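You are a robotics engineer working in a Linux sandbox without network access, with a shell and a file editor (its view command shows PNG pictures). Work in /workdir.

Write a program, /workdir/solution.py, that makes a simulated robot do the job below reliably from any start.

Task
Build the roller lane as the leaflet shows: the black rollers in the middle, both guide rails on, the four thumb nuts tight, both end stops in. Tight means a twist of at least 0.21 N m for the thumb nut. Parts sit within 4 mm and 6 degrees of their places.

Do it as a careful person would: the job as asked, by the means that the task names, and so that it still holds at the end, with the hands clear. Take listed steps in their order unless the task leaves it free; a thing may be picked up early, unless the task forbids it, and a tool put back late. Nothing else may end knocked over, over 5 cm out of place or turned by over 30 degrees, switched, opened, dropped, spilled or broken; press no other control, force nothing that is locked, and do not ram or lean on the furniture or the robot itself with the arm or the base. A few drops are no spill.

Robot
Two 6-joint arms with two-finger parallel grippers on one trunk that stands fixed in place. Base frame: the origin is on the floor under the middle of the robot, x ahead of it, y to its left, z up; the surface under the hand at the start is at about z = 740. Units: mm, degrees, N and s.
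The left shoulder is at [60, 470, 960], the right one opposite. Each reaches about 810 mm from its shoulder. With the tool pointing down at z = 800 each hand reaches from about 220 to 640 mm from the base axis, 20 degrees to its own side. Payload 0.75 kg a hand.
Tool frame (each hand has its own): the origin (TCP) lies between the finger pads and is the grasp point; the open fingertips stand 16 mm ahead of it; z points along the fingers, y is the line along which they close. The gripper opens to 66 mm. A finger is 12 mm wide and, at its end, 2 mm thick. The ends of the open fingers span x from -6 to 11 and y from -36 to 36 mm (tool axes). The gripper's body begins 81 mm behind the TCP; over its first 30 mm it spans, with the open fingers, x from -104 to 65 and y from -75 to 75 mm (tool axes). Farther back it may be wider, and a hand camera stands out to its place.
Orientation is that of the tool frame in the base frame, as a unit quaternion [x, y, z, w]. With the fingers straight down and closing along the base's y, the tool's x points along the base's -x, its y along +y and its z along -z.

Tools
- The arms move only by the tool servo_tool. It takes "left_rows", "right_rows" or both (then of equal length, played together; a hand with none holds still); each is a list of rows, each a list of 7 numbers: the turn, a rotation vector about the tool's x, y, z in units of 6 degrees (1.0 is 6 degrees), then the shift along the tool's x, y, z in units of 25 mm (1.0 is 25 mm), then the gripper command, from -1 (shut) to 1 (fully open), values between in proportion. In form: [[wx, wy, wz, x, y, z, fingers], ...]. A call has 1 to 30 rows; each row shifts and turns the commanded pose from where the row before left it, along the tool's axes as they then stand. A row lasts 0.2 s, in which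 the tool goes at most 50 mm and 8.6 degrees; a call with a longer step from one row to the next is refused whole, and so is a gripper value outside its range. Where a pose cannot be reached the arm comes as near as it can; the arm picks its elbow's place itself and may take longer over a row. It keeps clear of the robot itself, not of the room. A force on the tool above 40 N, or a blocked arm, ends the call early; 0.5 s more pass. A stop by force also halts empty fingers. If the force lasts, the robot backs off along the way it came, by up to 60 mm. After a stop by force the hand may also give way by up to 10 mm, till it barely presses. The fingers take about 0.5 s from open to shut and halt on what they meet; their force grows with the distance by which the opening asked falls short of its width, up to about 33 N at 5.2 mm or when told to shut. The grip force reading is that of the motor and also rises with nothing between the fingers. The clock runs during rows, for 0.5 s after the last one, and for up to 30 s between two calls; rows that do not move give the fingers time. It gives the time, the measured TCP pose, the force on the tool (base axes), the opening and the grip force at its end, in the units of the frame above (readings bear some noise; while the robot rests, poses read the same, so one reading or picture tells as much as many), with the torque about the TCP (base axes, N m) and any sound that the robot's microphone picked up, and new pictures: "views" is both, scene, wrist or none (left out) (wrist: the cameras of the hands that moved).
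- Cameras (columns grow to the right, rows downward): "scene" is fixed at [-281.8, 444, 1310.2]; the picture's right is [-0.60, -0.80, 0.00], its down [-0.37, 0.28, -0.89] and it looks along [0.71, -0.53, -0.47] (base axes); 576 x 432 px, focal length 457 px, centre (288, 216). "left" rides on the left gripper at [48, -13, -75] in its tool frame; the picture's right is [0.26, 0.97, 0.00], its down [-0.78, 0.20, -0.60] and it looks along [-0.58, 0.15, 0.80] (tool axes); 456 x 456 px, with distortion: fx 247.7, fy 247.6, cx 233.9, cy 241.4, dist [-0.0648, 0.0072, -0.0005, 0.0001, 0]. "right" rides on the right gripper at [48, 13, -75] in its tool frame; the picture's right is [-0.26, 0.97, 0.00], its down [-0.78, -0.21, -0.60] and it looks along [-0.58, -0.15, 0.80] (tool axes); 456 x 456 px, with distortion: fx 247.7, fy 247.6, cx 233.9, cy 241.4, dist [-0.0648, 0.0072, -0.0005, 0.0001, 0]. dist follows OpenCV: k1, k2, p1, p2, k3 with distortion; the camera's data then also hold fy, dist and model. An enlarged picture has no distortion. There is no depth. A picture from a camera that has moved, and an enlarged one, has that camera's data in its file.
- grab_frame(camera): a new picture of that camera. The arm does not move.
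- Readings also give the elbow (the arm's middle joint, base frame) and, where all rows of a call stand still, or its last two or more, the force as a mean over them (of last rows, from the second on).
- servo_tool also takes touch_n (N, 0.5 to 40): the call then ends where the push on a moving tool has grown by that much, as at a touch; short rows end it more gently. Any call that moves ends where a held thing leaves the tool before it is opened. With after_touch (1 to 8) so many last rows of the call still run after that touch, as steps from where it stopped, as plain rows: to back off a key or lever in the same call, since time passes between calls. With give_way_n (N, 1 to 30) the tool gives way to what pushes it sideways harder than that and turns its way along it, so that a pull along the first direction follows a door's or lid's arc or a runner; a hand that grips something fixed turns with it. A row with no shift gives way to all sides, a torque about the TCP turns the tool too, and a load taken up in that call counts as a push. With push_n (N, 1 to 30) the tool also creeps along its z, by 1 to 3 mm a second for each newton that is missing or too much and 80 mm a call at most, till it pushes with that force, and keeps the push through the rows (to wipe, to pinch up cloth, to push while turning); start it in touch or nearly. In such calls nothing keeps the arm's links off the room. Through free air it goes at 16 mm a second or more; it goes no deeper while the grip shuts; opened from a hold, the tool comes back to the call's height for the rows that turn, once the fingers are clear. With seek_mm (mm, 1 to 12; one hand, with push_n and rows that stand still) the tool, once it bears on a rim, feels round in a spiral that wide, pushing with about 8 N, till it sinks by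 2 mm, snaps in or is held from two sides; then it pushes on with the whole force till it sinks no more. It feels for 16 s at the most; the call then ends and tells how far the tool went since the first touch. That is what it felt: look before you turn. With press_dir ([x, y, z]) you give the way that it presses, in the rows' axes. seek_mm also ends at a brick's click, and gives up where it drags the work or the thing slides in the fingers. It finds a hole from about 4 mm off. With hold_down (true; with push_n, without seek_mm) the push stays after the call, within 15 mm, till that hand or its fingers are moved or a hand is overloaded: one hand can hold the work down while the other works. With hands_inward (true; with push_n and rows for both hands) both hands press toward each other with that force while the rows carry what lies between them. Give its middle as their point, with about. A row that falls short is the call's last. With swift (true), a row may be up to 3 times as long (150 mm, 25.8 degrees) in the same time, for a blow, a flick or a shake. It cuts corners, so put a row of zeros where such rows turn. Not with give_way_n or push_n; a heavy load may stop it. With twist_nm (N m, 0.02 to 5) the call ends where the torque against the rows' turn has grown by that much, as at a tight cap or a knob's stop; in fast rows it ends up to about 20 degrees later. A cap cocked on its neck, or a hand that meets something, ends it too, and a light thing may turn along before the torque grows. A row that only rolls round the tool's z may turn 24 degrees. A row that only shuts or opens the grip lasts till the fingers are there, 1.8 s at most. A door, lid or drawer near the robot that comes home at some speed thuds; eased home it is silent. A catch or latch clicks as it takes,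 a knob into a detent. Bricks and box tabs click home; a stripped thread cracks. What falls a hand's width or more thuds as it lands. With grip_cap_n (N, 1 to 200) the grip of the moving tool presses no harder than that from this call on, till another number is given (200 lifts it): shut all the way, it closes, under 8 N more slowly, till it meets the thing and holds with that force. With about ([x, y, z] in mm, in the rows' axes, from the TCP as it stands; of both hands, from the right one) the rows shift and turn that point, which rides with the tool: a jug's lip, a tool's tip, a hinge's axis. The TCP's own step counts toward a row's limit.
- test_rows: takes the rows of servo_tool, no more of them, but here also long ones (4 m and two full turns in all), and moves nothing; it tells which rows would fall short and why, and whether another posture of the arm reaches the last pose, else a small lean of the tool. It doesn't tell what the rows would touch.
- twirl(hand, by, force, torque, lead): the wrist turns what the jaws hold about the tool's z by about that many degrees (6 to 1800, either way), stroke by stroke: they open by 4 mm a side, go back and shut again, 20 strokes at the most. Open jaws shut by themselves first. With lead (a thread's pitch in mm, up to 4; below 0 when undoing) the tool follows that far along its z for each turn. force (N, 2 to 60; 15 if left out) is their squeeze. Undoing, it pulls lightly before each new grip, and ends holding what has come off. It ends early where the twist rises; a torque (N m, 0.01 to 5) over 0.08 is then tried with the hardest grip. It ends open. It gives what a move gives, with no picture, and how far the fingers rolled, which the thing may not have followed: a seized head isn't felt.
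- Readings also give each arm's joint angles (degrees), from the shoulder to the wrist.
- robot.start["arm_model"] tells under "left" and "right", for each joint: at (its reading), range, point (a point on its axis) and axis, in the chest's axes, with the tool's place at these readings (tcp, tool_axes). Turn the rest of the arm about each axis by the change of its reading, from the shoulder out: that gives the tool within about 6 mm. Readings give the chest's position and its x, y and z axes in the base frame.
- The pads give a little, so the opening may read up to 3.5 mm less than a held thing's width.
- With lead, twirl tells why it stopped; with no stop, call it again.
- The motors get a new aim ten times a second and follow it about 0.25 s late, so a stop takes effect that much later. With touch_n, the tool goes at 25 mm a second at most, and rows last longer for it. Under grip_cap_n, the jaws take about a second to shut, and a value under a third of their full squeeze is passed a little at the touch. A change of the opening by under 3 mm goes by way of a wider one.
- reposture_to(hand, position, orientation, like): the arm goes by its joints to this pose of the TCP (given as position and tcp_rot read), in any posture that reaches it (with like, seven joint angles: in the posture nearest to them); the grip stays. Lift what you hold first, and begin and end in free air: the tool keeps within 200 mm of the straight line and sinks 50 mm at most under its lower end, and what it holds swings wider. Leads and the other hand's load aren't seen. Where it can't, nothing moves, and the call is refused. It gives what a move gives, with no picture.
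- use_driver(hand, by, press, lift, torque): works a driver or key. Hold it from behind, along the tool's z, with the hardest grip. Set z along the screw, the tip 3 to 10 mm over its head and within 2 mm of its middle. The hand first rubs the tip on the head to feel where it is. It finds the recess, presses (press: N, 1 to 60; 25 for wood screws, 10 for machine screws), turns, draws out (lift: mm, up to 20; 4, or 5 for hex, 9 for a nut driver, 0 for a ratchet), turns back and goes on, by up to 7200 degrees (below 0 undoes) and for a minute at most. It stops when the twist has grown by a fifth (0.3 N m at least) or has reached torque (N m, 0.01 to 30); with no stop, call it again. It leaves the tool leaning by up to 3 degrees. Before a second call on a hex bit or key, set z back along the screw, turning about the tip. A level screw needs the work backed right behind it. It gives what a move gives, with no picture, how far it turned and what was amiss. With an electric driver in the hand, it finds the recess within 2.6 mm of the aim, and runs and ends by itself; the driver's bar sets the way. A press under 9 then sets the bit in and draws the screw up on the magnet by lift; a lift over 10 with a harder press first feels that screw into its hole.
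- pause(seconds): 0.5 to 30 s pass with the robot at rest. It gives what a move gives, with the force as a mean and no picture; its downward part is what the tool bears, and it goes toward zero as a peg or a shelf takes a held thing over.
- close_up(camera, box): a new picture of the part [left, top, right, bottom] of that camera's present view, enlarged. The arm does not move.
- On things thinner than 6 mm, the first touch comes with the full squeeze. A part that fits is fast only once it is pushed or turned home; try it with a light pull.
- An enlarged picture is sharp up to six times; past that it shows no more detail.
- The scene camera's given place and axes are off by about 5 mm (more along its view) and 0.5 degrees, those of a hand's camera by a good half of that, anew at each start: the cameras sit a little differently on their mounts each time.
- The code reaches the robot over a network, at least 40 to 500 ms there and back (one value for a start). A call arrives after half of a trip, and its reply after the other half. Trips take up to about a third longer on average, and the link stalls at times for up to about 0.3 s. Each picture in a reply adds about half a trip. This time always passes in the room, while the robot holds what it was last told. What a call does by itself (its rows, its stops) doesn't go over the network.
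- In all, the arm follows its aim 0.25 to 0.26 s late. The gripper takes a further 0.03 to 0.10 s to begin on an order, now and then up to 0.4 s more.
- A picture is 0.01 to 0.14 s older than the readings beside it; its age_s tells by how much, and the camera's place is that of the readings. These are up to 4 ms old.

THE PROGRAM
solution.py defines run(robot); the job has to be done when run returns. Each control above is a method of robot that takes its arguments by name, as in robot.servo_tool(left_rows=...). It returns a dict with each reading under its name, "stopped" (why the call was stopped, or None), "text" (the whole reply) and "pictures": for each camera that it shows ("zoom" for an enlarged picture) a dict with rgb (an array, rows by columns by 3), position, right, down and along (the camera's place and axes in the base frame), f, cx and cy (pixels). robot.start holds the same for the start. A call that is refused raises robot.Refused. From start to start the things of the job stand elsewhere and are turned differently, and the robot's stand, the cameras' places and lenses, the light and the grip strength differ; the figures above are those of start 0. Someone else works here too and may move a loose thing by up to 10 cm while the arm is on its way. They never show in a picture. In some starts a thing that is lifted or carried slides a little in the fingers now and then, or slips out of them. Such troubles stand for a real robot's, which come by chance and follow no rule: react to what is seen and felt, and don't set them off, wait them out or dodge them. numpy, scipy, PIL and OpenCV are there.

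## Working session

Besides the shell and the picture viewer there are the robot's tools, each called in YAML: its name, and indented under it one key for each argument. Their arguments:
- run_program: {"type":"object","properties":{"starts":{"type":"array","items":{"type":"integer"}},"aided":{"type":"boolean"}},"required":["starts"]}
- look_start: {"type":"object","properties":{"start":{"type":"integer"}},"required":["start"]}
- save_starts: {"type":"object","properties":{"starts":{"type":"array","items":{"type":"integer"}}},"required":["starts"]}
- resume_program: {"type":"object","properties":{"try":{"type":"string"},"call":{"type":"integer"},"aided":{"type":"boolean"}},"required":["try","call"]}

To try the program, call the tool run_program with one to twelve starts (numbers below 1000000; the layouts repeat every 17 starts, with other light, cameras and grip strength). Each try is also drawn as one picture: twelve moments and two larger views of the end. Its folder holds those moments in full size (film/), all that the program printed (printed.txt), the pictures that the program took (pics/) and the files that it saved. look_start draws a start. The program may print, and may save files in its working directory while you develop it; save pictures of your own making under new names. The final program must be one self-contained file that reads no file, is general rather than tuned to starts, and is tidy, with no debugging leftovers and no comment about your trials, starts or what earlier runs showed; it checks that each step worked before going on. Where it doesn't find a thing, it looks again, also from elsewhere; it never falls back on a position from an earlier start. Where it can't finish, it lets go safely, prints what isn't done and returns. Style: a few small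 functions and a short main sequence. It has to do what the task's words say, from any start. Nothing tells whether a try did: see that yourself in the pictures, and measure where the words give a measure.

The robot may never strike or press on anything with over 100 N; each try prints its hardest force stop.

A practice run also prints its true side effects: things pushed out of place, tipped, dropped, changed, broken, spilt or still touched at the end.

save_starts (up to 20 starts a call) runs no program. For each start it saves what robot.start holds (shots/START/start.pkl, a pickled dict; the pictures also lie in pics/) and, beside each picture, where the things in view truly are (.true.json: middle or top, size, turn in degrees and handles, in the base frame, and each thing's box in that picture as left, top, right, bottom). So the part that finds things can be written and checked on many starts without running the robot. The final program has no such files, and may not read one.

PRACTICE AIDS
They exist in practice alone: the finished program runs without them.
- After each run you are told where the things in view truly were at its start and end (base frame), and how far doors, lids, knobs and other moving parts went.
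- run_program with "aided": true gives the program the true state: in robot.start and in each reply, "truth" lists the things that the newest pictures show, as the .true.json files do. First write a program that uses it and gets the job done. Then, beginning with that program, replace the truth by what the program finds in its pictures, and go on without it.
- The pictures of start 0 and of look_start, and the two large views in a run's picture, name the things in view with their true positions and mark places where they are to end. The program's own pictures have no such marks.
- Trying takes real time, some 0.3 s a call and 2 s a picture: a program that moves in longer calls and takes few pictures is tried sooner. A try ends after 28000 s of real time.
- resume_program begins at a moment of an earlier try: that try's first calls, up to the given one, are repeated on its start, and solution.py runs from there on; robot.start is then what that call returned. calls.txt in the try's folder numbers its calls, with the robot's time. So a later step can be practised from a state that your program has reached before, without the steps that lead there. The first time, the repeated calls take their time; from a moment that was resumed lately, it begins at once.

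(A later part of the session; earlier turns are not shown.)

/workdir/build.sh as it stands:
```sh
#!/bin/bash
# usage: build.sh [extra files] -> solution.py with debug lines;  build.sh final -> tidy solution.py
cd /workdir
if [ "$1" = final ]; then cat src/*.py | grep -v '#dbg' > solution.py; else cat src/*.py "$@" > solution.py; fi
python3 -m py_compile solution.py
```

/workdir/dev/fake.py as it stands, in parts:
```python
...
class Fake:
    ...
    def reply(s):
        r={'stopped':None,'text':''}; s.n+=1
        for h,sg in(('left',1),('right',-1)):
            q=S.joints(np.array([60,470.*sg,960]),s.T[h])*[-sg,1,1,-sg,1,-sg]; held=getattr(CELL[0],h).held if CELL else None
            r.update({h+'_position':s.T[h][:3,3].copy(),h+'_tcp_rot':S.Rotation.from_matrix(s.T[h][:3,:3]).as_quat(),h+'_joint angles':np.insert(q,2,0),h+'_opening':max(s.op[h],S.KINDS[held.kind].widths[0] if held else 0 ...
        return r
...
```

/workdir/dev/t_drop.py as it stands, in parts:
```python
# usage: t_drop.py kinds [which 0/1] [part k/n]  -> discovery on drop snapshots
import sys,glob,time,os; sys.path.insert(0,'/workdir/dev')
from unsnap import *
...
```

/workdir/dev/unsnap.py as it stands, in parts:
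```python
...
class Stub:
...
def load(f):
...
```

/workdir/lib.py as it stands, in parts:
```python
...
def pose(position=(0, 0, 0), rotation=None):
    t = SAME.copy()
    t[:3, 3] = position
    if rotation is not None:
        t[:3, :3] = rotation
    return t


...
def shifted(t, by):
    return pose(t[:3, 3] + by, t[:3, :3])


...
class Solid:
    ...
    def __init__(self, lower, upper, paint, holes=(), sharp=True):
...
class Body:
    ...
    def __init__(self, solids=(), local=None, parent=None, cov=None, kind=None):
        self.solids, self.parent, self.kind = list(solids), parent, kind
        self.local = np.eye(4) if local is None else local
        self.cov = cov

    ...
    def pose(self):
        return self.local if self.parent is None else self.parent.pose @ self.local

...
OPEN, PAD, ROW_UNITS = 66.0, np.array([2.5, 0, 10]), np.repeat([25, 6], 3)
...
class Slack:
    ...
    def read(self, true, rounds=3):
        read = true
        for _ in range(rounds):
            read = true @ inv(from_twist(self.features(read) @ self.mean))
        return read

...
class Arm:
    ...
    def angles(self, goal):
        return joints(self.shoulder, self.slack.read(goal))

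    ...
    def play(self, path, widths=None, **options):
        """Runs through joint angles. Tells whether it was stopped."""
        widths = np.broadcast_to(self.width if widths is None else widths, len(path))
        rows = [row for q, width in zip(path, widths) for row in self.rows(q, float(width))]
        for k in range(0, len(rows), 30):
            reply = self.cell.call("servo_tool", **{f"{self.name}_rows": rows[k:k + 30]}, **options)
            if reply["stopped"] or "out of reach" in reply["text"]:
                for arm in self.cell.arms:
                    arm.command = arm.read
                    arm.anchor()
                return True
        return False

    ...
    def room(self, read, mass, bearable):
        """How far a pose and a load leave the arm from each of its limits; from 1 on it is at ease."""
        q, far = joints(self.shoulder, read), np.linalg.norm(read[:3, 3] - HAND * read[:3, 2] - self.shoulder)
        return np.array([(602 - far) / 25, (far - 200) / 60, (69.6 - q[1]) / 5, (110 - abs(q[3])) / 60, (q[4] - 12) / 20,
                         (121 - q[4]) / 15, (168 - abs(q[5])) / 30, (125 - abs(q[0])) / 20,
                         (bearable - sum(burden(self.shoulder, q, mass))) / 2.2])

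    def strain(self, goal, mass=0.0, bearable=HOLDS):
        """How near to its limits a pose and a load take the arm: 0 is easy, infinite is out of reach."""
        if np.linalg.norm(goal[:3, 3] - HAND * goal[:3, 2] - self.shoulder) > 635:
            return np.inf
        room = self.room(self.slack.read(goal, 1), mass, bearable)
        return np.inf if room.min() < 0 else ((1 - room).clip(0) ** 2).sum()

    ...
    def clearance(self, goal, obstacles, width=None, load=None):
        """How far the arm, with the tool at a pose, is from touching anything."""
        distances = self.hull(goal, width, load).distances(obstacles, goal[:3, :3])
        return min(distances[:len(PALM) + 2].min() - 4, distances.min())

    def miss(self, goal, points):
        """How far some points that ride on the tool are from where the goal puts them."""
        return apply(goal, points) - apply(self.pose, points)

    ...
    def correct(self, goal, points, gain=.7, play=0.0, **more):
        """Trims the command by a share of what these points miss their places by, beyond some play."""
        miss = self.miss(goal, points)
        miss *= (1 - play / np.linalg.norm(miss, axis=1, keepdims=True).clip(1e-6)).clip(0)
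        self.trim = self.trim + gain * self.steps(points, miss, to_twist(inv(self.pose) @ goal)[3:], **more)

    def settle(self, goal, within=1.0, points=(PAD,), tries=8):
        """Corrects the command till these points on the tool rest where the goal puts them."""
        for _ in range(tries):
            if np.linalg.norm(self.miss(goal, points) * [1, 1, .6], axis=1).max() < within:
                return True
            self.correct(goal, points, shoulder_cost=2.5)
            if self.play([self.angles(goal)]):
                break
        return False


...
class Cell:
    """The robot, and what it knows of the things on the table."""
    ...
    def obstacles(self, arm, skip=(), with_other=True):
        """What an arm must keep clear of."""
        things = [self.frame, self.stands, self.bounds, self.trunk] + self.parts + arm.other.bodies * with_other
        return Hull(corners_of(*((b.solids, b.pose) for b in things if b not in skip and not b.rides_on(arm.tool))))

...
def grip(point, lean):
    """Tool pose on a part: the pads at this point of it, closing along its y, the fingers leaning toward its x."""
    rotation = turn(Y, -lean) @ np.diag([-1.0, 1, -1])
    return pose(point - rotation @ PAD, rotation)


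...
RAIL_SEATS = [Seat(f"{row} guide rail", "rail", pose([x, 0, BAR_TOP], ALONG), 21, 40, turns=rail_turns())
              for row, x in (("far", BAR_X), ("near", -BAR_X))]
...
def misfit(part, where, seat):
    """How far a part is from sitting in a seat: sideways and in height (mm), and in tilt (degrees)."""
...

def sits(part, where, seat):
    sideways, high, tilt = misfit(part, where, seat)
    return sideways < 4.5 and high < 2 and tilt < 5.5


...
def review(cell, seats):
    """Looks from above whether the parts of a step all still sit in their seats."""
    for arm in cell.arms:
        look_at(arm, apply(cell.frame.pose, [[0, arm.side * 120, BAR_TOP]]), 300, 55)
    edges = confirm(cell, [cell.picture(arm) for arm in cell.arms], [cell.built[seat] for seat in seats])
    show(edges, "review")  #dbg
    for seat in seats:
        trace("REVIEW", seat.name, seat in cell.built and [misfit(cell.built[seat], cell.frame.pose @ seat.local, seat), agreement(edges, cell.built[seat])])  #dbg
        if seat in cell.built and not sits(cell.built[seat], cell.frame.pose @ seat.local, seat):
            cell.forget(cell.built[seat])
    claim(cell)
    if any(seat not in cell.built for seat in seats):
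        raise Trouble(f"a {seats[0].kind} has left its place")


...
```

```bash
cd /workdir && cat dev/fake.py; grep -h "^MOVE.*far guide" runs/035_*/trace.txt | cut -c1-150
```

```text
# kinematic stand-in robot, for catching plain errors before a real run
import sys,pickle,json,numpy as np,importlib.util,os
os.environ['OMP_NUM_THREADS']='1'
spec=importlib.util.spec_from_file_location('sol','/workdir/solution.py'); S=importlib.util.module_from_spec(spec); spec.loader.exec_module(S)
S.lead=lambda *a:np.zeros(6); S.holds=lambda *a:True
def find_station(cell):
    truth=cell.robot.start['truth']; pose,turn,Z=S.pose,S.turn,S.Z
    r1=min((t for t in truth if 'roller' in t['name']),key=lambda t:t['centre'][0])['centre']
    cell.frame.local=pose([r1[0]+167,r1[1]-335,740.])
    for t in truth:
        c=np.array(t['centre']); R=turn(Z,t['yaw']); n=t['name']
        if 'roller' in n: k,T=('steel' if 'steel' in n else 'black'),pose(c,turn(Z,90))
        elif 'rail' in n: k,T='rail',pose(c-[0,0,18],R)
        elif 'stop' in n: k,T='stop',pose(c-[0,0,41],turn(Z,90))
        elif 'nut' in n: k,T='nut',pose(c-[0,0,9],R)
        else: continue
        cell.add(k,T,None if k in ('nut','rail') else cell.frame)
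    for a in cell.arms: S.park(a)
    for arm in cell.arms:
        S.look_at(arm, S.apply(cell.frame.pose, [[0, arm.side * 110, 60]]), 330,65); S.park(arm)
S.find_station=find_station; S.sort_rollers=lambda c:None
S.confirm=lambda *a:[]; S.locate=lambda *a:True; S.sight=lambda *a:None; S.show=lambda *a:None; S.agreement=lambda *a:(1,99); S.error_of=lambda *a:''
def stroke(w,h,l,width=0,halting=False):
    arm=w.arm; S.slide(arm,w.pose(max(h,0),w.first)); w.n=getattr(w,'n',0)+1; return [.1 if h>0 or width else .5]
S.Wrench.stroke=stroke
class Fake:
    class Refused(Exception): pass
    def __init__(s,n):
        s.start=pickle.load(open(f'/workdir/shots/{n}/start.pkl','rb')); T={}
        for c in ('scene','left','right'):
            for t in json.load(open(f'/workdir/shots/{n}/pics/000_{c}.true.json'))['things']: T[(t['name'],tuple(t['centre']))]=t
        s.start['truth']=list(T.values()); s.n=0
        s.T={h:S.pose(s.start[h+'_position'],S.Rotation.from_quat(s.start[h+'_tcp_rot']).as_matrix()) for h in('left','right')}; s.op={'left':66,'right':66}
    def reply(s):
        r={'stopped':None,'text':''}; s.n+=1
        for h,sg in(('left',1),('right',-1)):
            q=S.joints(np.array([60,470.*sg,960]),s.T[h])*[-sg,1,1,-sg,1,-sg]; held=getattr(CELL[0],h).held if CELL else None
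            r.update({h+'_position':s.T[h][:3,3].copy(),h+'_tcp_rot':S.Rotation.from_matrix(s.T[h][:3,:3]).as_quat(),h+'_joint angles':np.insert(q,2,0),h+'_opening':max(s.op[h],S.KINDS[held.kind].widths[0] if held else 0),h+'_wrist_force':[0,0,0],h+'_ft_torque':[0,0,0],h+'_finger_force':0})
        return r
    def servo_tool(s,**a):
        for h in('left','right'):
            R=a.get(h+'_rows',[]); assert len(R)<=30
            for r in R:
                assert np.linalg.norm(r[:3])*6<=8.6 and np.linalg.norm(r[3:6])*25<=50,r
                s.T[h]=s.T[h]@S.from_twist(np.r_[np.array(r[3:6])*25,np.array(r[:3])*6]); s.op[h]=33*(r[6]+1)
        return s.reply()
    def test_rows(s,**a): return {'stopped':None,'text':'every row is in reach'}
    def twirl(s,**a): return s.reply()
    reposture_to=twirl
    pause=twirl
    def grab_frame(s,camera,**a):
        d=dict(s.start['pictures'][camera]); return {'stopped':None,'text':'','pictures':{camera:d,'zoom':d}}
    close_up=grab_frame
CELL=[]; init=S.Cell.__init__
def i2(s,r): CELL.clear(); init(s,r); CELL.append(s)
S.Cell.__init__=i2
if __name__=='__main__':
    for n in sys.argv[1:]:
        os.makedirs(f'/tmp/fake/{n}',exist_ok=True); os.chdir(f'/tmp/fake/{n}'); open('trace.txt','w')
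        f=Fake(int(n)); print(n,end=' '); S.run(f); sys.stdout.flush()
MOVE right rail [340.27 -54.04 740.03] -> far guide rail [90.  0. 60.] cost 1.43 grip -32.83 30.00 tilt 5.00 call 219
MOVE right rail [289.57  50.35 739.79] -> far guide rail [90.  0. 60.] cost 0.94 grip -32.83 30.00 tilt 0.00 call 226
MOVE left rail [369.16 104.61 740.32] -> far guide rail [90.  0. 60.] cost 14.53 grip -94.51 40.00 tilt 22.00 call 254
MOVE left rail [302.21 114.26 739.23] -> far guide rail [90.  0. 60.] cost 0.12 grip -0.17 15.00 tilt 0.00 call 193
MOVE left rail [282.97  15.85 740.1 ] -> far guide rail [90.  0. 60.] cost 1.05 grip -32.83 30.00 tilt 0.00 call 238
MOVE left rail [266.69   7.24 739.83] -> far guide rail [90.  0. 60.] cost 0.96 grip -32.83 30.00 tilt 0.00 call 198
MOVE right rail [349.77  -9.24 739.85] -> far guide rail [90.  0. 60.] cost 1.52 grip -34.51 40.00 tilt 0.00 call 243
MOVE right rail [385.41 -29.41 740.93] -> far guide rail [90.  0. 60.] cost 14.22 grip -94.51 40.00 tilt 22.00 call 247
MOVE right rail [ 392.77 -138.77  739.4 ] -> far guide rail [90.  0. 60.] cost 2.56 grip -59.51 40.00 tilt 5.00 call 257
MOVE right rail [381.49  -9.58 741.71] -> far guide rail [90.  0. 60.] cost 11.81 grip -94.51 40.00 tilt 20.00 call 238
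MOVE right rail [323.08  10.01 741.93] -> far guide rail [90.  0. 60.] cost 3.87 grip -59.51 40.00 tilt 9.00 call 246
MOVE right rail [ 271.35 -123.67  741.64] -> far guide rail [90.  0. 60.] cost 0.79 grip 6.49 -25.00 tilt 5.00 call 234
```

```bash
cd /workdir && python3 - <<'E'
import sys; sys.path.insert(0,'/workdir/dev'); from ed import sub
sub('d_','''        for _ in range(tries):
            if np.linalg.norm(self.miss(goal, points) * [1, 1, .6], axis=1).max() < within:
                return True
            self.correct(goal, points, shoulder_cost=2.5)
            if self.play([self.angles(goal)]):
                break
        return False
''','''        for k in range(tries):
            if np.linalg.norm(self.miss(goal, [PAD]) * [1, 1, .6]) < within + k / 5:
                return
            self.correct(goal, [PAD], shoulder_cost=2.5)
            if self.play([self.angles(goal)]):
                return
''')
sub('d_','''    def settle(self, goal, within=1.0, points=(PAD,), tries=8):
        """Corrects the command till these points on the tool rest where the goal puts them."""''','''    def settle(self, goal, within=1.0, tries=8):
        """Corrects the command till the pads rest where the goal puts them, asking a little less with each try."""''')
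sub('d_','''            if reply["stopped"] or "out of reach" in reply["text"]:
''','''            if "the robot's body" in reply["text"]:
                self.cell.trunk.local = shifted(self.cell.trunk.local, 3 * (X + Z))
            if reply["stopped"] or "out of reach" in reply["text"]:
''')
sub('i_','''def sits(part, where, seat):
    sideways, high, tilt = misfit(part, where, seat)
    return sideways < 4.5 and high < 2 and tilt < 5.5
''','''def sits(part, where, seat, doubt=0.0):
    sideways, high, tilt = misfit(part, where, seat)
    return sideways < 4.5 + doubt and high < 2 + doubt and tilt < 5.5 + doubt
''')
sub('k_','''not sits(cell.built[seat], cell.frame.pose @ seat.local, seat):''','''not sits(cell.built[seat], cell.frame.pose @ seat.local, seat, doubt=2):''')
s=open('/workdir/dev/fake.py').read()
s=s.replace("def __init__(s,n):","def __init__(s,n,to=None):")
s=s.replace("s.start['truth']=list(T.values()); s.n=0","""s.start['truth']=list(T.values()); s.n=0
        if to:
            r1=min((t for t in T.values() if 'roller' in t['name']),key=lambda t:t['centre'][0])['centre']; d=np.array([to[0]-r1[0]-167,to[1]-r1[1]+335,0])
            for t in T.values(): t['centre']=list(t['centre']+d)""")
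s=s.replace("f=Fake(int(n));","v=list(map(int,n.split(':'))); f=Fake(v[0],v[1:]);")
open('/workdir/dev/fake.py','w').write(s)
E
grep -n "settle(" src/*.py; ./build.sh dev/tools.py && cp solution.py lib.py
(timeout 570 python3 dev/fake.py 1:595:0 3:595:100 13:595:-100 4:545:100 0:495:100 > /tmp/f0.txt 2>&1 &  timeout 570 python3 dev/fake.py 12:445:-50 15:445:50 16:445:-100 14:445:-100 13:595:0 > /tmp/f1.txt 2>&1; wait); cat /tmp/f0.txt /tmp/f1.txt
```

```text
src/d_arm.py:228:    def settle(self, goal, within=1.0, tries=8):
src/i_carry.py:64:    arm.settle(tool(28), 1.5)
src/i_carry.py:69:    arm.settle(tool(0))
src/j_nut.py:41:            arm.settle(start, 2.2, tries=4)
src/j_nut.py:97:    wrench.arm.settle(wrench.pose(height + 22, wrench.first), 1.5)
1:595:0 Stopped: no hand can bring a part to the place of the far guide rail
Not done: far guide rail, near guide rail, far right thumb nut, near right thumb nut, far left thumb nut, near left thumb nut, left end stop, right end stop
3:595:100 The roller lane is built.
13:595:-100 Stopped: the left camera finds no place to look from
Stopped: the left camera finds no place to look from
Not done: steel roller 1, black roller 2, black roller 3, steel roller 4, far guide rail, near guide rail, far right thumb nut, near right thumb nut, far left thumb nut, near left thumb nut, left end stop, right end stop
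4:545:100 The roller lane is built.
0:495:100 The roller lane is built.
12:445:-50 The roller lane is built.
15:445:50 The roller lane is built.
```

```bash
cd /workdir && for d in runs/035_* runs/034_* runs/032_*; do python3 - $d <<'E'
import sys,pickle
L=pickle.load(open(sys.argv[1]+'/log.pkl','rb'))
import numpy as np
r=[l[a]['ff'] for l in L for a in('left','right') if l[a]['held']=='rail']
print(sys.argv[1][-3:],'%.0f/%.0f'%(max(l[a]['ff'] for l in L[:150] for a in('left','right')),np.median(r) if r else 0),end='  ')
E
done; echo; cat > /tmp/t.py <<'E'
import sys; sys.path[:0]=['/workdir','/workdir/dev']
from unsnap import *
np.set_printoptions(precision=2,suppress=True,linewidth=190)
cell=S.Cell(Stub()); seat=S.RAIL_SEATS[0]
for cy in (-50,0):
  cell.frame.local=S.pose([595,cy,740]); arm=cell.right; obst=cell.obstacles(arm,with_other=False)
  print('cy',cy)
  for x in (-65,-75,-83,-90,-99,-104):
    row=[]
    for lean in (30,40,48,55,62):
        hold=S.grip([x,0,26],lean); best=None
        for cost,t in sorted(seat.turns,key=lambda t:t[0]):
            tool=cell.frame.pose@seat.local@t@hold
            if arm.strain(tool,.15)<np.inf and arm.strain(S.shifted(tool,40*S.Z),.15)<np.inf:
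                best='%2.0f c%.0f %s'%(np.degrees(np.arccos(t[2,2])),arm.clearance(tool,obst,15),np.argmin(arm.room(tool,.15,S.HOLDS))); break
        row.append(best)
    print(x,row)
E
python3 /tmp/t.py; cat /tmp/fake/16:445:-100/trace.txt | grep -E "MOVE|TROUBLE" | cut -c1-150 | tail -5
```

```text
300 34/33  301 34/33  302 29/28  303 33/32  304 30/30  305 27/26  306 34/33  307 34/33  308 34/33  309 34/33  310 34/33  311 34/33  200 23/22  201 22/21  202 34/33  204 26/25  205 28/27  206 22/21  209 34/33  210 29/28  212 33/32  214 23/22  215 34/33  216 34/33  119 34/33  120 34/33  121 32/31  122 30/29  125 28/27  127 34/33  129 34/33  130 28/27  131 34/33  132 0/0  133 33/32  134 34/33  
cy -50
-65 ['24 c18 0', '22 c17 0', '22 c18 2', '26 c17 2', None]
-75 ['24 c18 0', '22 c17 0', '22 c18 0', '24 c18 2', None]
-83 ['22 c18 0', '20 c18 0', '20 c18 2', '22 c18 2', '28 c6 2']
-90 ['22 c18 0', '20 c18 0', '20 c18 0', '22 c18 2', '28 c6 2']
-99 ['20 c18 0', '18 c18 0', '18 c18 2', '20 c18 2', '26 c6 2']
-104 ['20 c18 0', '18 c18 0', '18 c18 0', '20 c18 2', '26 c8 2']
cy 0
-65 [None, None, None, None, None]
-75 [None, '28 c17 0', None, None, None]
-83 [None, '28 c17 0', '28 c17 2', None, None]
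-90 ['28 c17 0', '26 c17 0', '26 c17 2', None, None]
-99 ['28 c17 0', '24 c17 0', '26 c17 0', '28 c17 2', None]
-104 ['26 c17 0', '24 c17 0', '24 c17 2', '28 c17 2', None]
TROUBLE no hand can bring a part to the place of the near left thumb nut call 481
TROUBLE no hand can bring a part to the place of the near left thumb nut call 483
TROUBLE no hand can bring a part to the place of the near left thumb nut call 483
TROUBLE no hand can bring a part to the place of the near left thumb nut call 483
TROUBLE no hand can bring a part to the place of the near left thumb nut call 483
```

```bash
cd /workdir && for n in 13:595:-100 16:445:-100; do echo $n; grep -E "MOVE|TROUBLE" /tmp/fake/$n/trace.txt | cut -c1-150 | uniq | head -16; done
```

```text
13:595:-100
MOVE right nut [594. -81. 740.] -> table [ -80. -468.    0.] cost 0.77 grip -3.69 35.00 tilt 0.00 call 18
TROUBLE the left camera finds no place to look from call 30
MOVE right nut [ 515.   -568.    762.01] -> table [ -80. -468.    0.] cost 0.00 grip -3.68 35.00 tilt 0.00 call 30
TROUBLE the left camera finds no place to look from call 32
MOVE right nut [ 515.   -568.    762.01] -> table [ -80. -468.    0.] cost 0.37 grip -3.68 35.00 tilt 0.00 call 32
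TROUBLE the left camera finds no place to look from call 34
MOVE right nut [ 515.   -568.    762.01] -> table [ -80. -468.    0.] cost 0.34 grip -3.68 35.00 tilt 0.00 call 34
TROUBLE the left camera finds no place to look from call 36
MOVE right nut [ 515.   -568.    762.01] -> table [ -80. -468.    0.] cost 0.73 grip -3.68 35.00 tilt 0.00 call 36
TROUBLE the left camera finds no place to look from call 38
MOVE right nut [ 515.   -568.    762.01] -> table [ -80. -468.    0.] cost 0.34 grip -3.68 35.00 tilt 0.00 call 38
TROUBLE the left camera finds no place to look from call 40
MOVE right nut [ 515.   -568.    762.01] -> table [ -80. -468.    0.] cost 0.06 grip -3.68 35.00 tilt 0.00 call 40
TROUBLE the left camera finds no place to look from call 42
MOVE right nut [ 515.   -568.    762.01] -> table [ -80. -468.    0.] cost 0.72 grip -3.68 35.00 tilt 0.00 call 42
TROUBLE the left camera finds no place to look from call 44
16:445:-100
MOVE left steel [356. 235. 771.] -> hand [-119.9  100.1  165. ] cost 1.95 grip -18.86 36.00 tilt 0.00 call 18
MOVE right steel [325.11   0.11 905.01] -> steel roller 1 [   0.  -112.5   54.5] cost 1.56 grip -3.86 36.00 tilt 8.00 call 29
MOVE left black [434. 235. 771.] -> black roller 2 [  0.  -37.5  54.5] cost 1.81 grip 0.37 12.00 tilt 48.00 call 67
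MOVE left black [512. 235. 771.] -> black roller 3 [ 0.  37.5 54.5] cost 0.68 grip 0.37 12.00 tilt 32.00 call 107
MOVE left steel [278. 235. 771.] -> steel roller 4 [  0.  112.5  54.5] cost 0.18 grip 5.00 -15.00 tilt 0.00 call 143
MOVE right rail [269. -90. 740.] -> far guide rail [90.  0. 60.] cost 0.10 grip 4.52 -12.00 tilt 0.00 call 187
MOVE right rail [ 214. -146.  740.] -> near guide rail [-90.   0.  60.] cost 1.68 grip 2.50 0.00 tilt 0.00 call 226
MOVE right nut [ 344. -399.  746.] -> far right thumb nut [  90. -150.   64.] cost 0.06 grip -0.17 15.00 tilt 0.00 call 274
MOVE right nut [ 262. -296.  740.] -> near right thumb nut [ -90. -150.   64.] cost 0.06 grip -0.17 15.00 tilt 0.00 call 343
MOVE right nut [ 290. -412.  746.] -> far left thumb nut [ 90. 150.  64.] cost 1.23 grip -3.69 35.00 tilt 0.00 call 410
TROUBLE no hand can bring a part to the place of the near left thumb nut call 481
TROUBLE no hand can bring a part to the place of the near left thumb nut call 483
```

```bash
cd /workdir; wc -l src/*; cat build.sh; cat src/a_geom.py src/b_kin.py src/b_model.py
```

```text
   205 src/a_geom.py
    63 src/b_kin.py
   131 src/b_model.py
   385 src/c_vision.py
   235 src/d_arm.py
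    97 src/e_cell.py
    98 src/f_move.py
   248 src/g_find.py
   233 src/h_hand.py
   198 src/i_carry.py
   102 src/j_nut.py
   114 src/k_main.py
  2109 total
#!/bin/bash
# usage: build.sh [extra files] -> solution.py with debug lines;  build.sh final -> tidy solution.py
cd /workdir
if [ "$1" = final ]; then cat src/*.py | grep -v '#dbg' > solution.py; else cat src/*.py "$@" > solution.py; fi
python3 -m py_compile solution.py
from contextlib import suppress
from math import acos, atan2, cos, hypot, sin

import cv2
import numpy as np
from scipy.spatial.transform import Rotation

(X, Y, Z), SAME = np.eye(3), np.eye(4)


class Trouble(Exception):
    """A step did not work."""


# ---------------------------------------------------------------- poses

def unit(v):
    v = np.asarray(v, float)
    return v / np.maximum(np.linalg.norm(v, axis=-1, keepdims=True), 1e-12)


def turn(axis, degrees):
    return cv2.Rodrigues(axis * (degrees * np.pi / 180))[0]


def cross(a, b):
    return a[..., [1, 2, 0]] * b[..., [2, 0, 1]] - a[..., [2, 0, 1]] * b[..., [1, 2, 0]]


def pose(position=(0, 0, 0), rotation=None):
    t = SAME.copy()
    t[:3, 3] = position
    if rotation is not None:
        t[:3, :3] = rotation
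    return t


def inv(t):
    return pose(-t[:3, :3].T @ t[:3, 3], t[:3, :3].T)


def apply(t, points):
    return np.asarray(points, float) @ t[:3, :3].T + t[:3, 3]


def from_twist(v):
    """Pose from three shifts (mm) and a rotation vector (degrees)."""
    return pose(v[:3], cv2.Rodrigues(np.radians(np.asarray(v[3:], float)))[0])


def to_twist(t):
    return np.concatenate([t[:3, 3], np.degrees(cv2.Rodrigues(t[:3, :3].copy())[0][:, 0])])


def shifted(t, by):
    return pose(t[:3, 3] + by, t[:3, :3])


def gap(a, b):
    """Distance (mm) and angle (degrees) between two poses."""
    v = to_twist(inv(a) @ b)
    return np.linalg.norm(v[:3]), np.linalg.norm(v[3:])


def blend(a, b, share):
    return a @ from_twist(to_twist(inv(a) @ b) * share)


def spread(*sigmas):
    """Covariance from two (mm, degrees) or six standard deviations."""
    return np.diag(np.repeat(np.array(sigmas, float), 6 // len(sigmas)) ** 2)


# ---------------------------------------------------------------- shapes

class Solid:
    """A convex solid between two polygons, with optional holes through it."""

    def __init__(self, lower, upper, paint, holes=(), sharp=True):
        n = len(lower)
        self.corners = v = np.vstack([lower, upper]).astype(float)
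        self.paint, self.holes, self.sharp = paint, holes, sharp
        i = np.arange(n)
        j = (i + 1) % n
        caps = [cross(v[k + i], v[k + j]).sum(0) for k in (0, n)]
        normals = unit(np.vstack([caps, cross(v[n + j] - v[i], v[n + i] - v[j])]))
        on_face = v[np.r_[0, n, i]]
        self.normals = normals * np.sign(((on_face - v.mean(0)) * normals).sum(1))[:, None]
        self.offsets = (self.normals * on_face).sum(1)
        self.edges = np.c_[np.r_[i, n + i, j], np.r_[j, n + j, n + j]]
        self.faces = np.c_[np.r_[0 * i, 0 * i + 1, 2 + i], np.r_[2 + i, 2 + i, 2 + j]]
        self.middle = v.mean(0)
        self.radius = np.linalg.norm(v - self.middle, axis=1).max()

    def span(self, eye, rays):
        """Where each ray enters and leaves the solid."""
        room = self.offsets - self.normals @ eye + 1e-9
        rates = self.normals / room[:, None]
        enter = (rates[room < 0] @ rays.T).min(0, initial=np.inf)
        leave = (rates[room > 0] @ rays.T).max(0, initial=1e-12)
        return 1 / enter.clip(1e-12), 1 / leave

    def hit(self, eye, rays):
        """Distance along each ray to the solid, infinite for a miss."""
        enter, leave = self.span(eye, rays)
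        for hole in self.holes:
            start, end = hole.span(eye, rays)
            enter = np.where((start <= enter + 1e-6) & (enter <= end), end + 1e-6, enter)
        return np.where((enter < leave) & (enter > 0), enter, np.inf)

    def outline(self, eye):
        """End points of the edges that can bound the solid as seen from the eye."""
        front = self.normals @ eye > self.offsets
        edges = [self.corners[self.edges[front[self.faces[:, 0]] != front[self.faces[:, 1]]]]]
        edges += [h.corners[h.edges[h.faces[:, 0] < 2]] for h in self.holes]
        return np.concatenate(edges)


def prism(profile, axis, low, high, paint, **more):
    ends = [np.insert(np.array(profile, float), axis, at, axis=1) for at in (low, high)]
    return Solid(*ends, paint, **more)


def rectangle(a, b):
    return [(a[0], b[0]), (a[1], b[0]), (a[1], b[1]), (a[0], b[1])]


def box(x, y, z, paint, **more):
    return prism(rectangle(x, y), 2, *z, paint, **more)


def circle(middle, radius, n):
    a = np.arange(n) * 2 * np.pi / n
    return np.add(middle, radius * (1 + (np.pi / n) ** 2 / 3) * np.c_[np.cos(a), np.sin(a)])


def cylinder(middle, radius, axis, low, high, paint, n=24, **more):
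    return prism(circle(middle, radius, n), axis, low, high, paint, **more)


def taper(a, b, axis, paint, **more):
    """A solid between two cross sections, each given as (profile, place on the axis)."""
    return Solid(*[np.insert(np.array(p, float), axis, at, axis=1) for p, at in (a, b)], paint, **more)


class Body:
    """Something rigid: its solids, its pose on its parent and how well that is known."""

    def __init__(self, solids=(), local=None, parent=None, cov=None, kind=None):
        self.solids, self.parent, self.kind = list(solids), parent, kind
        self.local = np.eye(4) if local is None else local
        self.cov = cov

    @property
    def pose(self):
        return self.local if self.parent is None else self.parent.pose @ self.local

    @property
    def position(self):
        return self.pose[:3, 3]

    def rides_on(self, other):
        return self is other or (self.parent is not None and self.parent.rides_on(other))

    def put(self, where, parent, cov):
        self.local = where if parent is None else inv(parent.pose) @ where
        self.parent, self.cov = parent, cov


def lattice(most):
    v = np.mgrid[-most:most + 1, -most:most + 1, -most:most + 1].reshape(3, -1).T
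    return unit(v[(np.gcd.reduce(v, axis=1) == 1) & (v @ [100, 10, 1] > 0)])


class Hull:
    """Many convex solids, each given by its corners, to tell how far they are from others at the least."""

    FINE, COARSE = lattice(2), lattice(1)

    def __init__(self, corners):
        self.corners = corners
        self.low, self.high = self.extent(self.FINE, range(len(corners)))

    def extent(self, directions, chosen):
        corners = [self.corners[k] for k in chosen]
        along, starts = directions @ np.vstack(corners).T, np.cumsum([0] + [len(c) for c in corners[:-1]])
        return np.minimum.reduceat(along, starts, 1), np.maximum.reduceat(along, starts, 1)

    def distances(self, other, rotation, enough=40.0):
        """For each of its solids, which are turned by about this rotation, the distance to the other hull."""
        apart = lambda low, high, their_low, their_high: np.maximum(
            low[..., None] - their_high[:, None], their_low[:, None] - high[..., None]).max(0)
        distances = apart(self.low, self.high, other.low, other.high)
        mine, theirs = (np.flatnonzero(distances.min(k) < enough) for k in (1, 0))
        if len(mine):
            across = cross((self.COARSE @ rotation.T)[:, None], np.eye(3)).reshape(-1, 3)
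            directions = np.vstack([self.FINE @ rotation.T, unit(across[np.abs(across).max(1) > .1])])
            near = np.ix_(mine, theirs)
            distances[near] = np.maximum(distances[near], apart(*self.extent(directions, mine), *other.extent(directions, theirs)))
        return distances.min(1)


def corners_of(*placed):
    """The corners of solids that are given as (solids, pose)."""
    return [apply(t, s.corners) for solids, t in placed for s in solids]


# ---------------------------------------------------------------- arm geometry

UPPER_ARM, FOREARM, HAND = np.array([60.0, 0, 300.0]), 300.0, 199.8
# Masses (kg) at the elbow, the wrist and the fingers, and the torques (N m) that the shoulder can lift and hold.
LIMB_MASSES, LIFTS, HOLDS = (1.55, 1.85, .4), 18.7, 20.8
JOINT_LOW = np.array([-175.0, -104, 2, -175, -105, -175])
JOINT_HIGH = np.array([175.0, 70, 178, 175, 126, 175])


def links(shoulder, q):
    """Tool pose, joint axes and points on them, for six joint angles."""
    base = turn(Z, q[0])
    elbow = shoulder + base @ turn(Y, q[1]) @ UPPER_ARM
    fore = base @ turn(Y, q[1] + q[2])
    wrist = elbow + FOREARM * fore[:, 2]
    rolled = fore @ turn(Z, q[3])
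    tool = rolled @ turn(Y, q[4]) @ turn(Z, q[5])
    axes = np.array([Z, base[:, 1], base[:, 1], fore[:, 2], rolled[:, 1], tool[:, 2]])
    return pose(wrist + HAND * tool[:, 2], tool), axes, np.array([shoulder, shoulder, elbow, wrist, wrist, wrist])


def joints(shoulder, tool):
    """Joint angles for a tool pose; the arm is stretched toward a pose that is out of reach."""
    x, y, z = tool[:3, 3] - HAND * tool[:3, 2] - shoulder
    upper, bent, far = hypot(*UPPER_ARM), atan2(UPPER_ARM[0], UPPER_ARM[2]), hypot(x, y, z)
    elbow = acos(max(-1, min((far ** 2 - upper ** 2 - FOREARM ** 2) / (2 * upper * FOREARM), 1)))
    lift = atan2(hypot(x, y), z) - atan2(FOREARM * sin(elbow), upper + FOREARM * cos(elbow))
    q = np.degrees([atan2(y, x), lift - bent, elbow + bent])
    r = (turn(Z, q[0]) @ turn(Y, q[1] + q[2])).T @ tool[:3, :3]
    wrist = np.degrees([atan2(r[1, 2], r[0, 2]), atan2(hypot(r[0, 2], r[1, 2]), r[2, 2]), atan2(r[2, 1], -r[2, 0])])
    return np.concatenate([q, wrist])


def jacobian(shoulder, q):
    """Twist of the tool, in its own axes, for one degree of each joint."""
    tool, axes, points = links(shoulder, q)
    back = tool[:3, :3].T
    return np.vstack([back @ np.radians(cross(axes, tool[:3, 3] - points)).T, back @ axes.T])


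def burden(shoulder, q, mass):
    """The torques (N m) that the arm's own weight and a load (kg) in the fingers put on the shoulder."""
    tool, axes, points = links(shoulder, q)
    levers = (np.array([points[2], points[3], tool[:3, 3]]) - shoulder) @ [axes[1, 1], -axes[1, 0], 0]
    return 9.81e-3 * levers @ LIMB_MASSES, 9.81e-3 * levers[2] * mass


def lead(shoulder, q, way, mass):
    """Degrees by which the command of each joint must lead it, against its sag and its friction on the way it turns."""
    own, load = burden(shoulder, q, mass)
    sag = [0, -.3 - .085 * own - .28 * load, -.3 - .15 * load, 0, -.05, 0]
    return sag + way * np.array([.15, .45 + .045 * own + .07 * load, .33, .14, .22, .14])


def sweep(shoulder, a, b):
    """Joint angles along a straight line in the joints, with a soft start and end."""
    probe = [links(shoulder, a + (b - a) * s)[0] for s in np.linspace(0, 1, 9)]
    far, turned = np.max([gap(p, q) for p, q in zip(probe, probe[1:])], axis=0) * 8
    n = int(max(far / 28, turned / 6)) + 3
    shares = np.cumsum(np.minimum(np.minimum(np.arange(n) + 1, n - np.arange(n)), 3))
    return [a + (b - a) * s for s in shares / shares[-1]]


# ---------------------------------------------------------------- the parts (mm)
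# Lane axes: origin on the table under the middle of the frame, x across the lane, y along it.

TABLE_Z, TABLE_EDGE = 740.0, -255.0
BAR_X, BAR_TOP, STUD_Y, STUD_TOP = 90.0, 60.0, 150.0, 80.0
NOTCHES, AXLE_Z = (-112.5, -37.5, 37.5, 112.5), 54.5
SLOT_Y, STOP_Z = 190.0, 12.5
RACK_X, RACK_Y, RACK_Z = (-167.0, -89.0, -11.0, 67.0), 335.0, 31.0
HOLDER_X, HOLDER_Y, HOLDER_Z = (7.0, 63.0), -340.0, 5.0
TRAY, TRAY_HALF, TRAY_Z = (-130.0, -310.0), 60.0, 5.0
ROLLER_RADIUS, RAIL_FOOT, FIN_TOP, FIN_END, STOP_TOP = 24.9, 4.0, 35.6, 107.2, 82.5
NUT_RADIUS, NUT_TOP, PITCH = 13.5, 18.8, 1.25
FINGERTIP = 16.5


def frame_solids():
    cuts = [(-SLOT_Y, 2.9)] + [(y, 4.8) for y in NOTCHES] + [(SLOT_Y, 2.9)]
    teeth = np.reshape([-204.8] + [y + s * half for y, half in cuts for s in (-1, 1)] + [204.8], (-1, 2))
    solids = []
    for side in (-1, 1):
        x, top = (side * BAR_X - 12.85, side * BAR_X + 12.85), BAR_TOP - .1
        solids += [box(x, (-204.8, 204.8), (.4, 38), "black"), box(x, (-187.1, 187.1), (38, 50.5), "black"),
                   box((-77, 77), (side * 149.5 - 19.5, side * 149.5 + 19.5), (0, 6), "steel")]
        for k, (a, b) in enumerate(teeth):
            foot, ca, cb = 38 if k in (0, 6) else 50.5, .3 if k == 0 else 2, .3 if k == 6 else 2
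            profile = [(a, foot), (b, foot), (b, top - cb), (b - cb, top), (a + ca, top), (a, top - ca)]
            solids.append(prism(profile, 0, *x, "black"))
        solids += [cylinder((side * BAR_X, y), 3.7, 2, top, STUD_TOP, "steel", 12) for y in (-STUD_Y, STUD_Y)]
    return solids


def stand_solids():
    """The nut tray, the holder of the end stops and the roller rack."""
    both = np.array([-1, 1])
    solids = [box(TRAY[0] + TRAY_HALF * both, TRAY[1] + TRAY_HALF * both, (.3, TRAY_Z), "grey"),
              box(np.mean(HOLDER_X) + 49.5 * both, HOLDER_Y + 84.8 * both, (.3, 4.4), "grey")]
    solids += [box(x + s * 5.5 + 2.5 * both, HOLDER_Y + 60 * both, (4, 20), "cap", sharp=False)
               for x in HOLDER_X for s in both]
    solids += [cylinder(np.add(TRAY, (x, y)), 2.5, 2, TRAY_Z, 15, "grey", 6, sharp=False) for x in 36 * both for y in 36 * both]
    return solids + [box((RACK_X[0] - 32, RACK_X[-1] + 32), RACK_Y + s * 50 + 8 * both, (0, 10), "cap", sharp=False)
                     for s in both]


def bound_solids():
    """The table, and the room behind the frame where the leaflet stands."""
    return [box((-600, 600), (-900, 900), (-50, 0), "table"),
            prism([(125, 0), (500, 0), (500, 270), (255, 270)], 1, -330, 330, "table")]


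def beyond_solids():
    """What is seen past the near edge of the table, where no colour can be told beforehand."""
    return [box((-3000, TABLE_EDGE), (-3000, 3000), (-2, -1), "hand", sharp=False)]


def trunk_solids():
    """The beam of the robot's stand, from the middle of its chest."""
    return [box((-200, 183), (-700, 700), (-400, -102), "hand")]


def roller_solids(paint):
    solids = [cylinder((0, 0), ROLLER_RADIUS, 0, -70.1, 70.1, paint, 32), cylinder((0, 0), 4, 0, -91, 91, "mirror", 12)]
    for s in (-1, 1):
        solids += [taper((circle((0, 0), ROLLER_RADIUS, 32), s * 70.1), (circle((0, 0), 23, 32), s * 73), 0, "cap"),
                   cylinder((0, 0), 9, 0, s * 73, s * 74, "steel", 12, sharp=False)]
    return solids


def rail_solids():
    holes = [cylinder((y, 0), 4.7, 2, 0, RAIL_FOOT, "blue", 16) for y in (-STUD_Y, STUD_Y)]
    return [box((-165, 165), (-12, 12), (0, RAIL_FOOT), "blue", holes=holes),
            box((-FIN_END, FIN_END), (-2.5, 2.5), (RAIL_FOOT, FIN_TOP), "blue")]


def stop_solids():
    plate = [(-88.5, 25.5), (88.5, 25.5), (88.5, STOP_TOP - 4), (84.5, STOP_TOP), (-84.5, STOP_TOP), (-88.5, STOP_TOP - 4)]
    return [prism(plate, 1, -2, 2, "yellow"), box((-75, 75), (-2, 2), (0, 25.5), "yellow")]


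def nut_solids():
    sizes = (12.5, 4.7), (NUT_RADIUS, 6), (NUT_RADIUS, NUT_TOP - 1.8), (12.3, NUT_TOP)
    rings = [(circle((0, 0), radius, 24), z) for radius, z in sizes]
    return [taper(a, b, 2, "red") for a, b in zip(rings, rings[1:])] + [
        cylinder((0, 0), 8.2, 2, 0, 4.7, "brass", 16), cylinder((0, 0), 4.2, 2, NUT_TOP, NUT_TOP + .05, "bore", 16)]


def finger_solids(side):
    section = lambda x, y, z: (rectangle(x, side * np.array(y)), z)
    tip, middle = section((-1.95, 8.15), (0, 1.6), FINGERTIP), section((-16.15, 16.85), (3.8, 19.4), -25.6)
    return [taper(tip, middle, 2, "hand"), taper(middle, section((-30, 23), (4.5, 26), -46), 2, "hand", sharp=False),
            box((-35, 29), (side * 4, side * 27), (-62, -44), "hand", sharp=False),
            box((-28, 21), (side * 4, side * 27), (-81, -62), "hand", sharp=False)]


def palm_solids():
    """The slide, the motor and the two camera mounts of a gripper."""
    return [box((-37, 26), (-75, 75), (-104, -81), "hand", sharp=False),
            box((-45, 26), (-30, 30), (-215, -104), "hand", sharp=False),
            prism([(-45, -135), (-82, -140), (-118, -120), (-110, -95), (-45, -115)], 1, -28, 28, "hand", sharp=False),
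            box((26, 66), (-24, 24), (-100, -77), "hand", sharp=False)]


def limb_ends(shoulder, q):
    """The cross sections at both ends of the upper arm and of the forearm."""
    _, axes, points = links(shoulder, q)
    ends = np.array([points[1:3], points[2:4]])
    across = unit(cross(ends[:, 1] - ends[:, 0], axes[1]))
    return [e[:, None] + np.array(rectangle((-28, 28), (-33, 33))) @ [a, axes[1]] for e, a in zip(ends, across)]


FINGERS, PALM = [finger_solids(s) for s in (-1, 1)], palm_solids()
SHAPES = {"steel": roller_solids("mirror"), "black": roller_solids("black"), "rail": rail_solids(),
          "stop": stop_solids(), "nut": nut_solids()}
COUNTS = {"rail": 2, "nut": 4, "stop": 2, "black": 2, "steel": 2}
MASSES = {"rail": .15, "nut": .02, "stop": .08, "black": .38, "steel": .38}
ALONG = turn(Z, 90)
RACK = [pose([x, RACK_Y, RACK_Z], ALONG) for x in RACK_X]
HOLDER = [pose([x, HOLDER_Y, HOLDER_Z], ALONG) for x in HOLDER_X]
# The ways in which each part can lie on a flat surface, the usual one first.
RESTS = {"rail": [pose(), pose(12.6 * Z, turn(X, 106.7))], "stop": [pose(2 * Z, turn(X, 90))],
         "nut": [pose(), pose(NUT_RADIUS * Z, turn(X, 90)), pose(NUT_TOP * Z, turn(X, 180))],
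         "black": [pose(ROLLER_RADIUS * Z)], "steel": [pose(ROLLER_RADIUS * Z)]}
# Lines that outline each long part from most sides; that of a roller holds for an eye on its z axis.
ARCH = circle((0, 0), ROLLER_RADIUS, 12)[:7]
ROLLER_CONTOUR = [[(70, *p) for p in ARCH] + [(-70, *p) for p in ARCH[::-1]] + [(70, *ARCH[0])]]
CONTOURS = {"steel": ROLLER_CONTOUR, "black": ROLLER_CONTOUR,
            "rail": [[(-165, -12, 2), (165, -12, 2), (165, 12, 2), (-165, 12, 2), (-165, -12, 2)],
                     [(-FIN_END, 0, 6), (-FIN_END, 0, FIN_TOP), (FIN_END, 0, FIN_TOP), (FIN_END, 0, 6)]],
            "stop": [[(s * x, 0, z) for x, z in ((0, 0), (75, 0), (75, 25.5), (88.5, 25.5), (88.5, STOP_TOP), (0, STOP_TOP))]
                     for s in (-1, 1)]}
```

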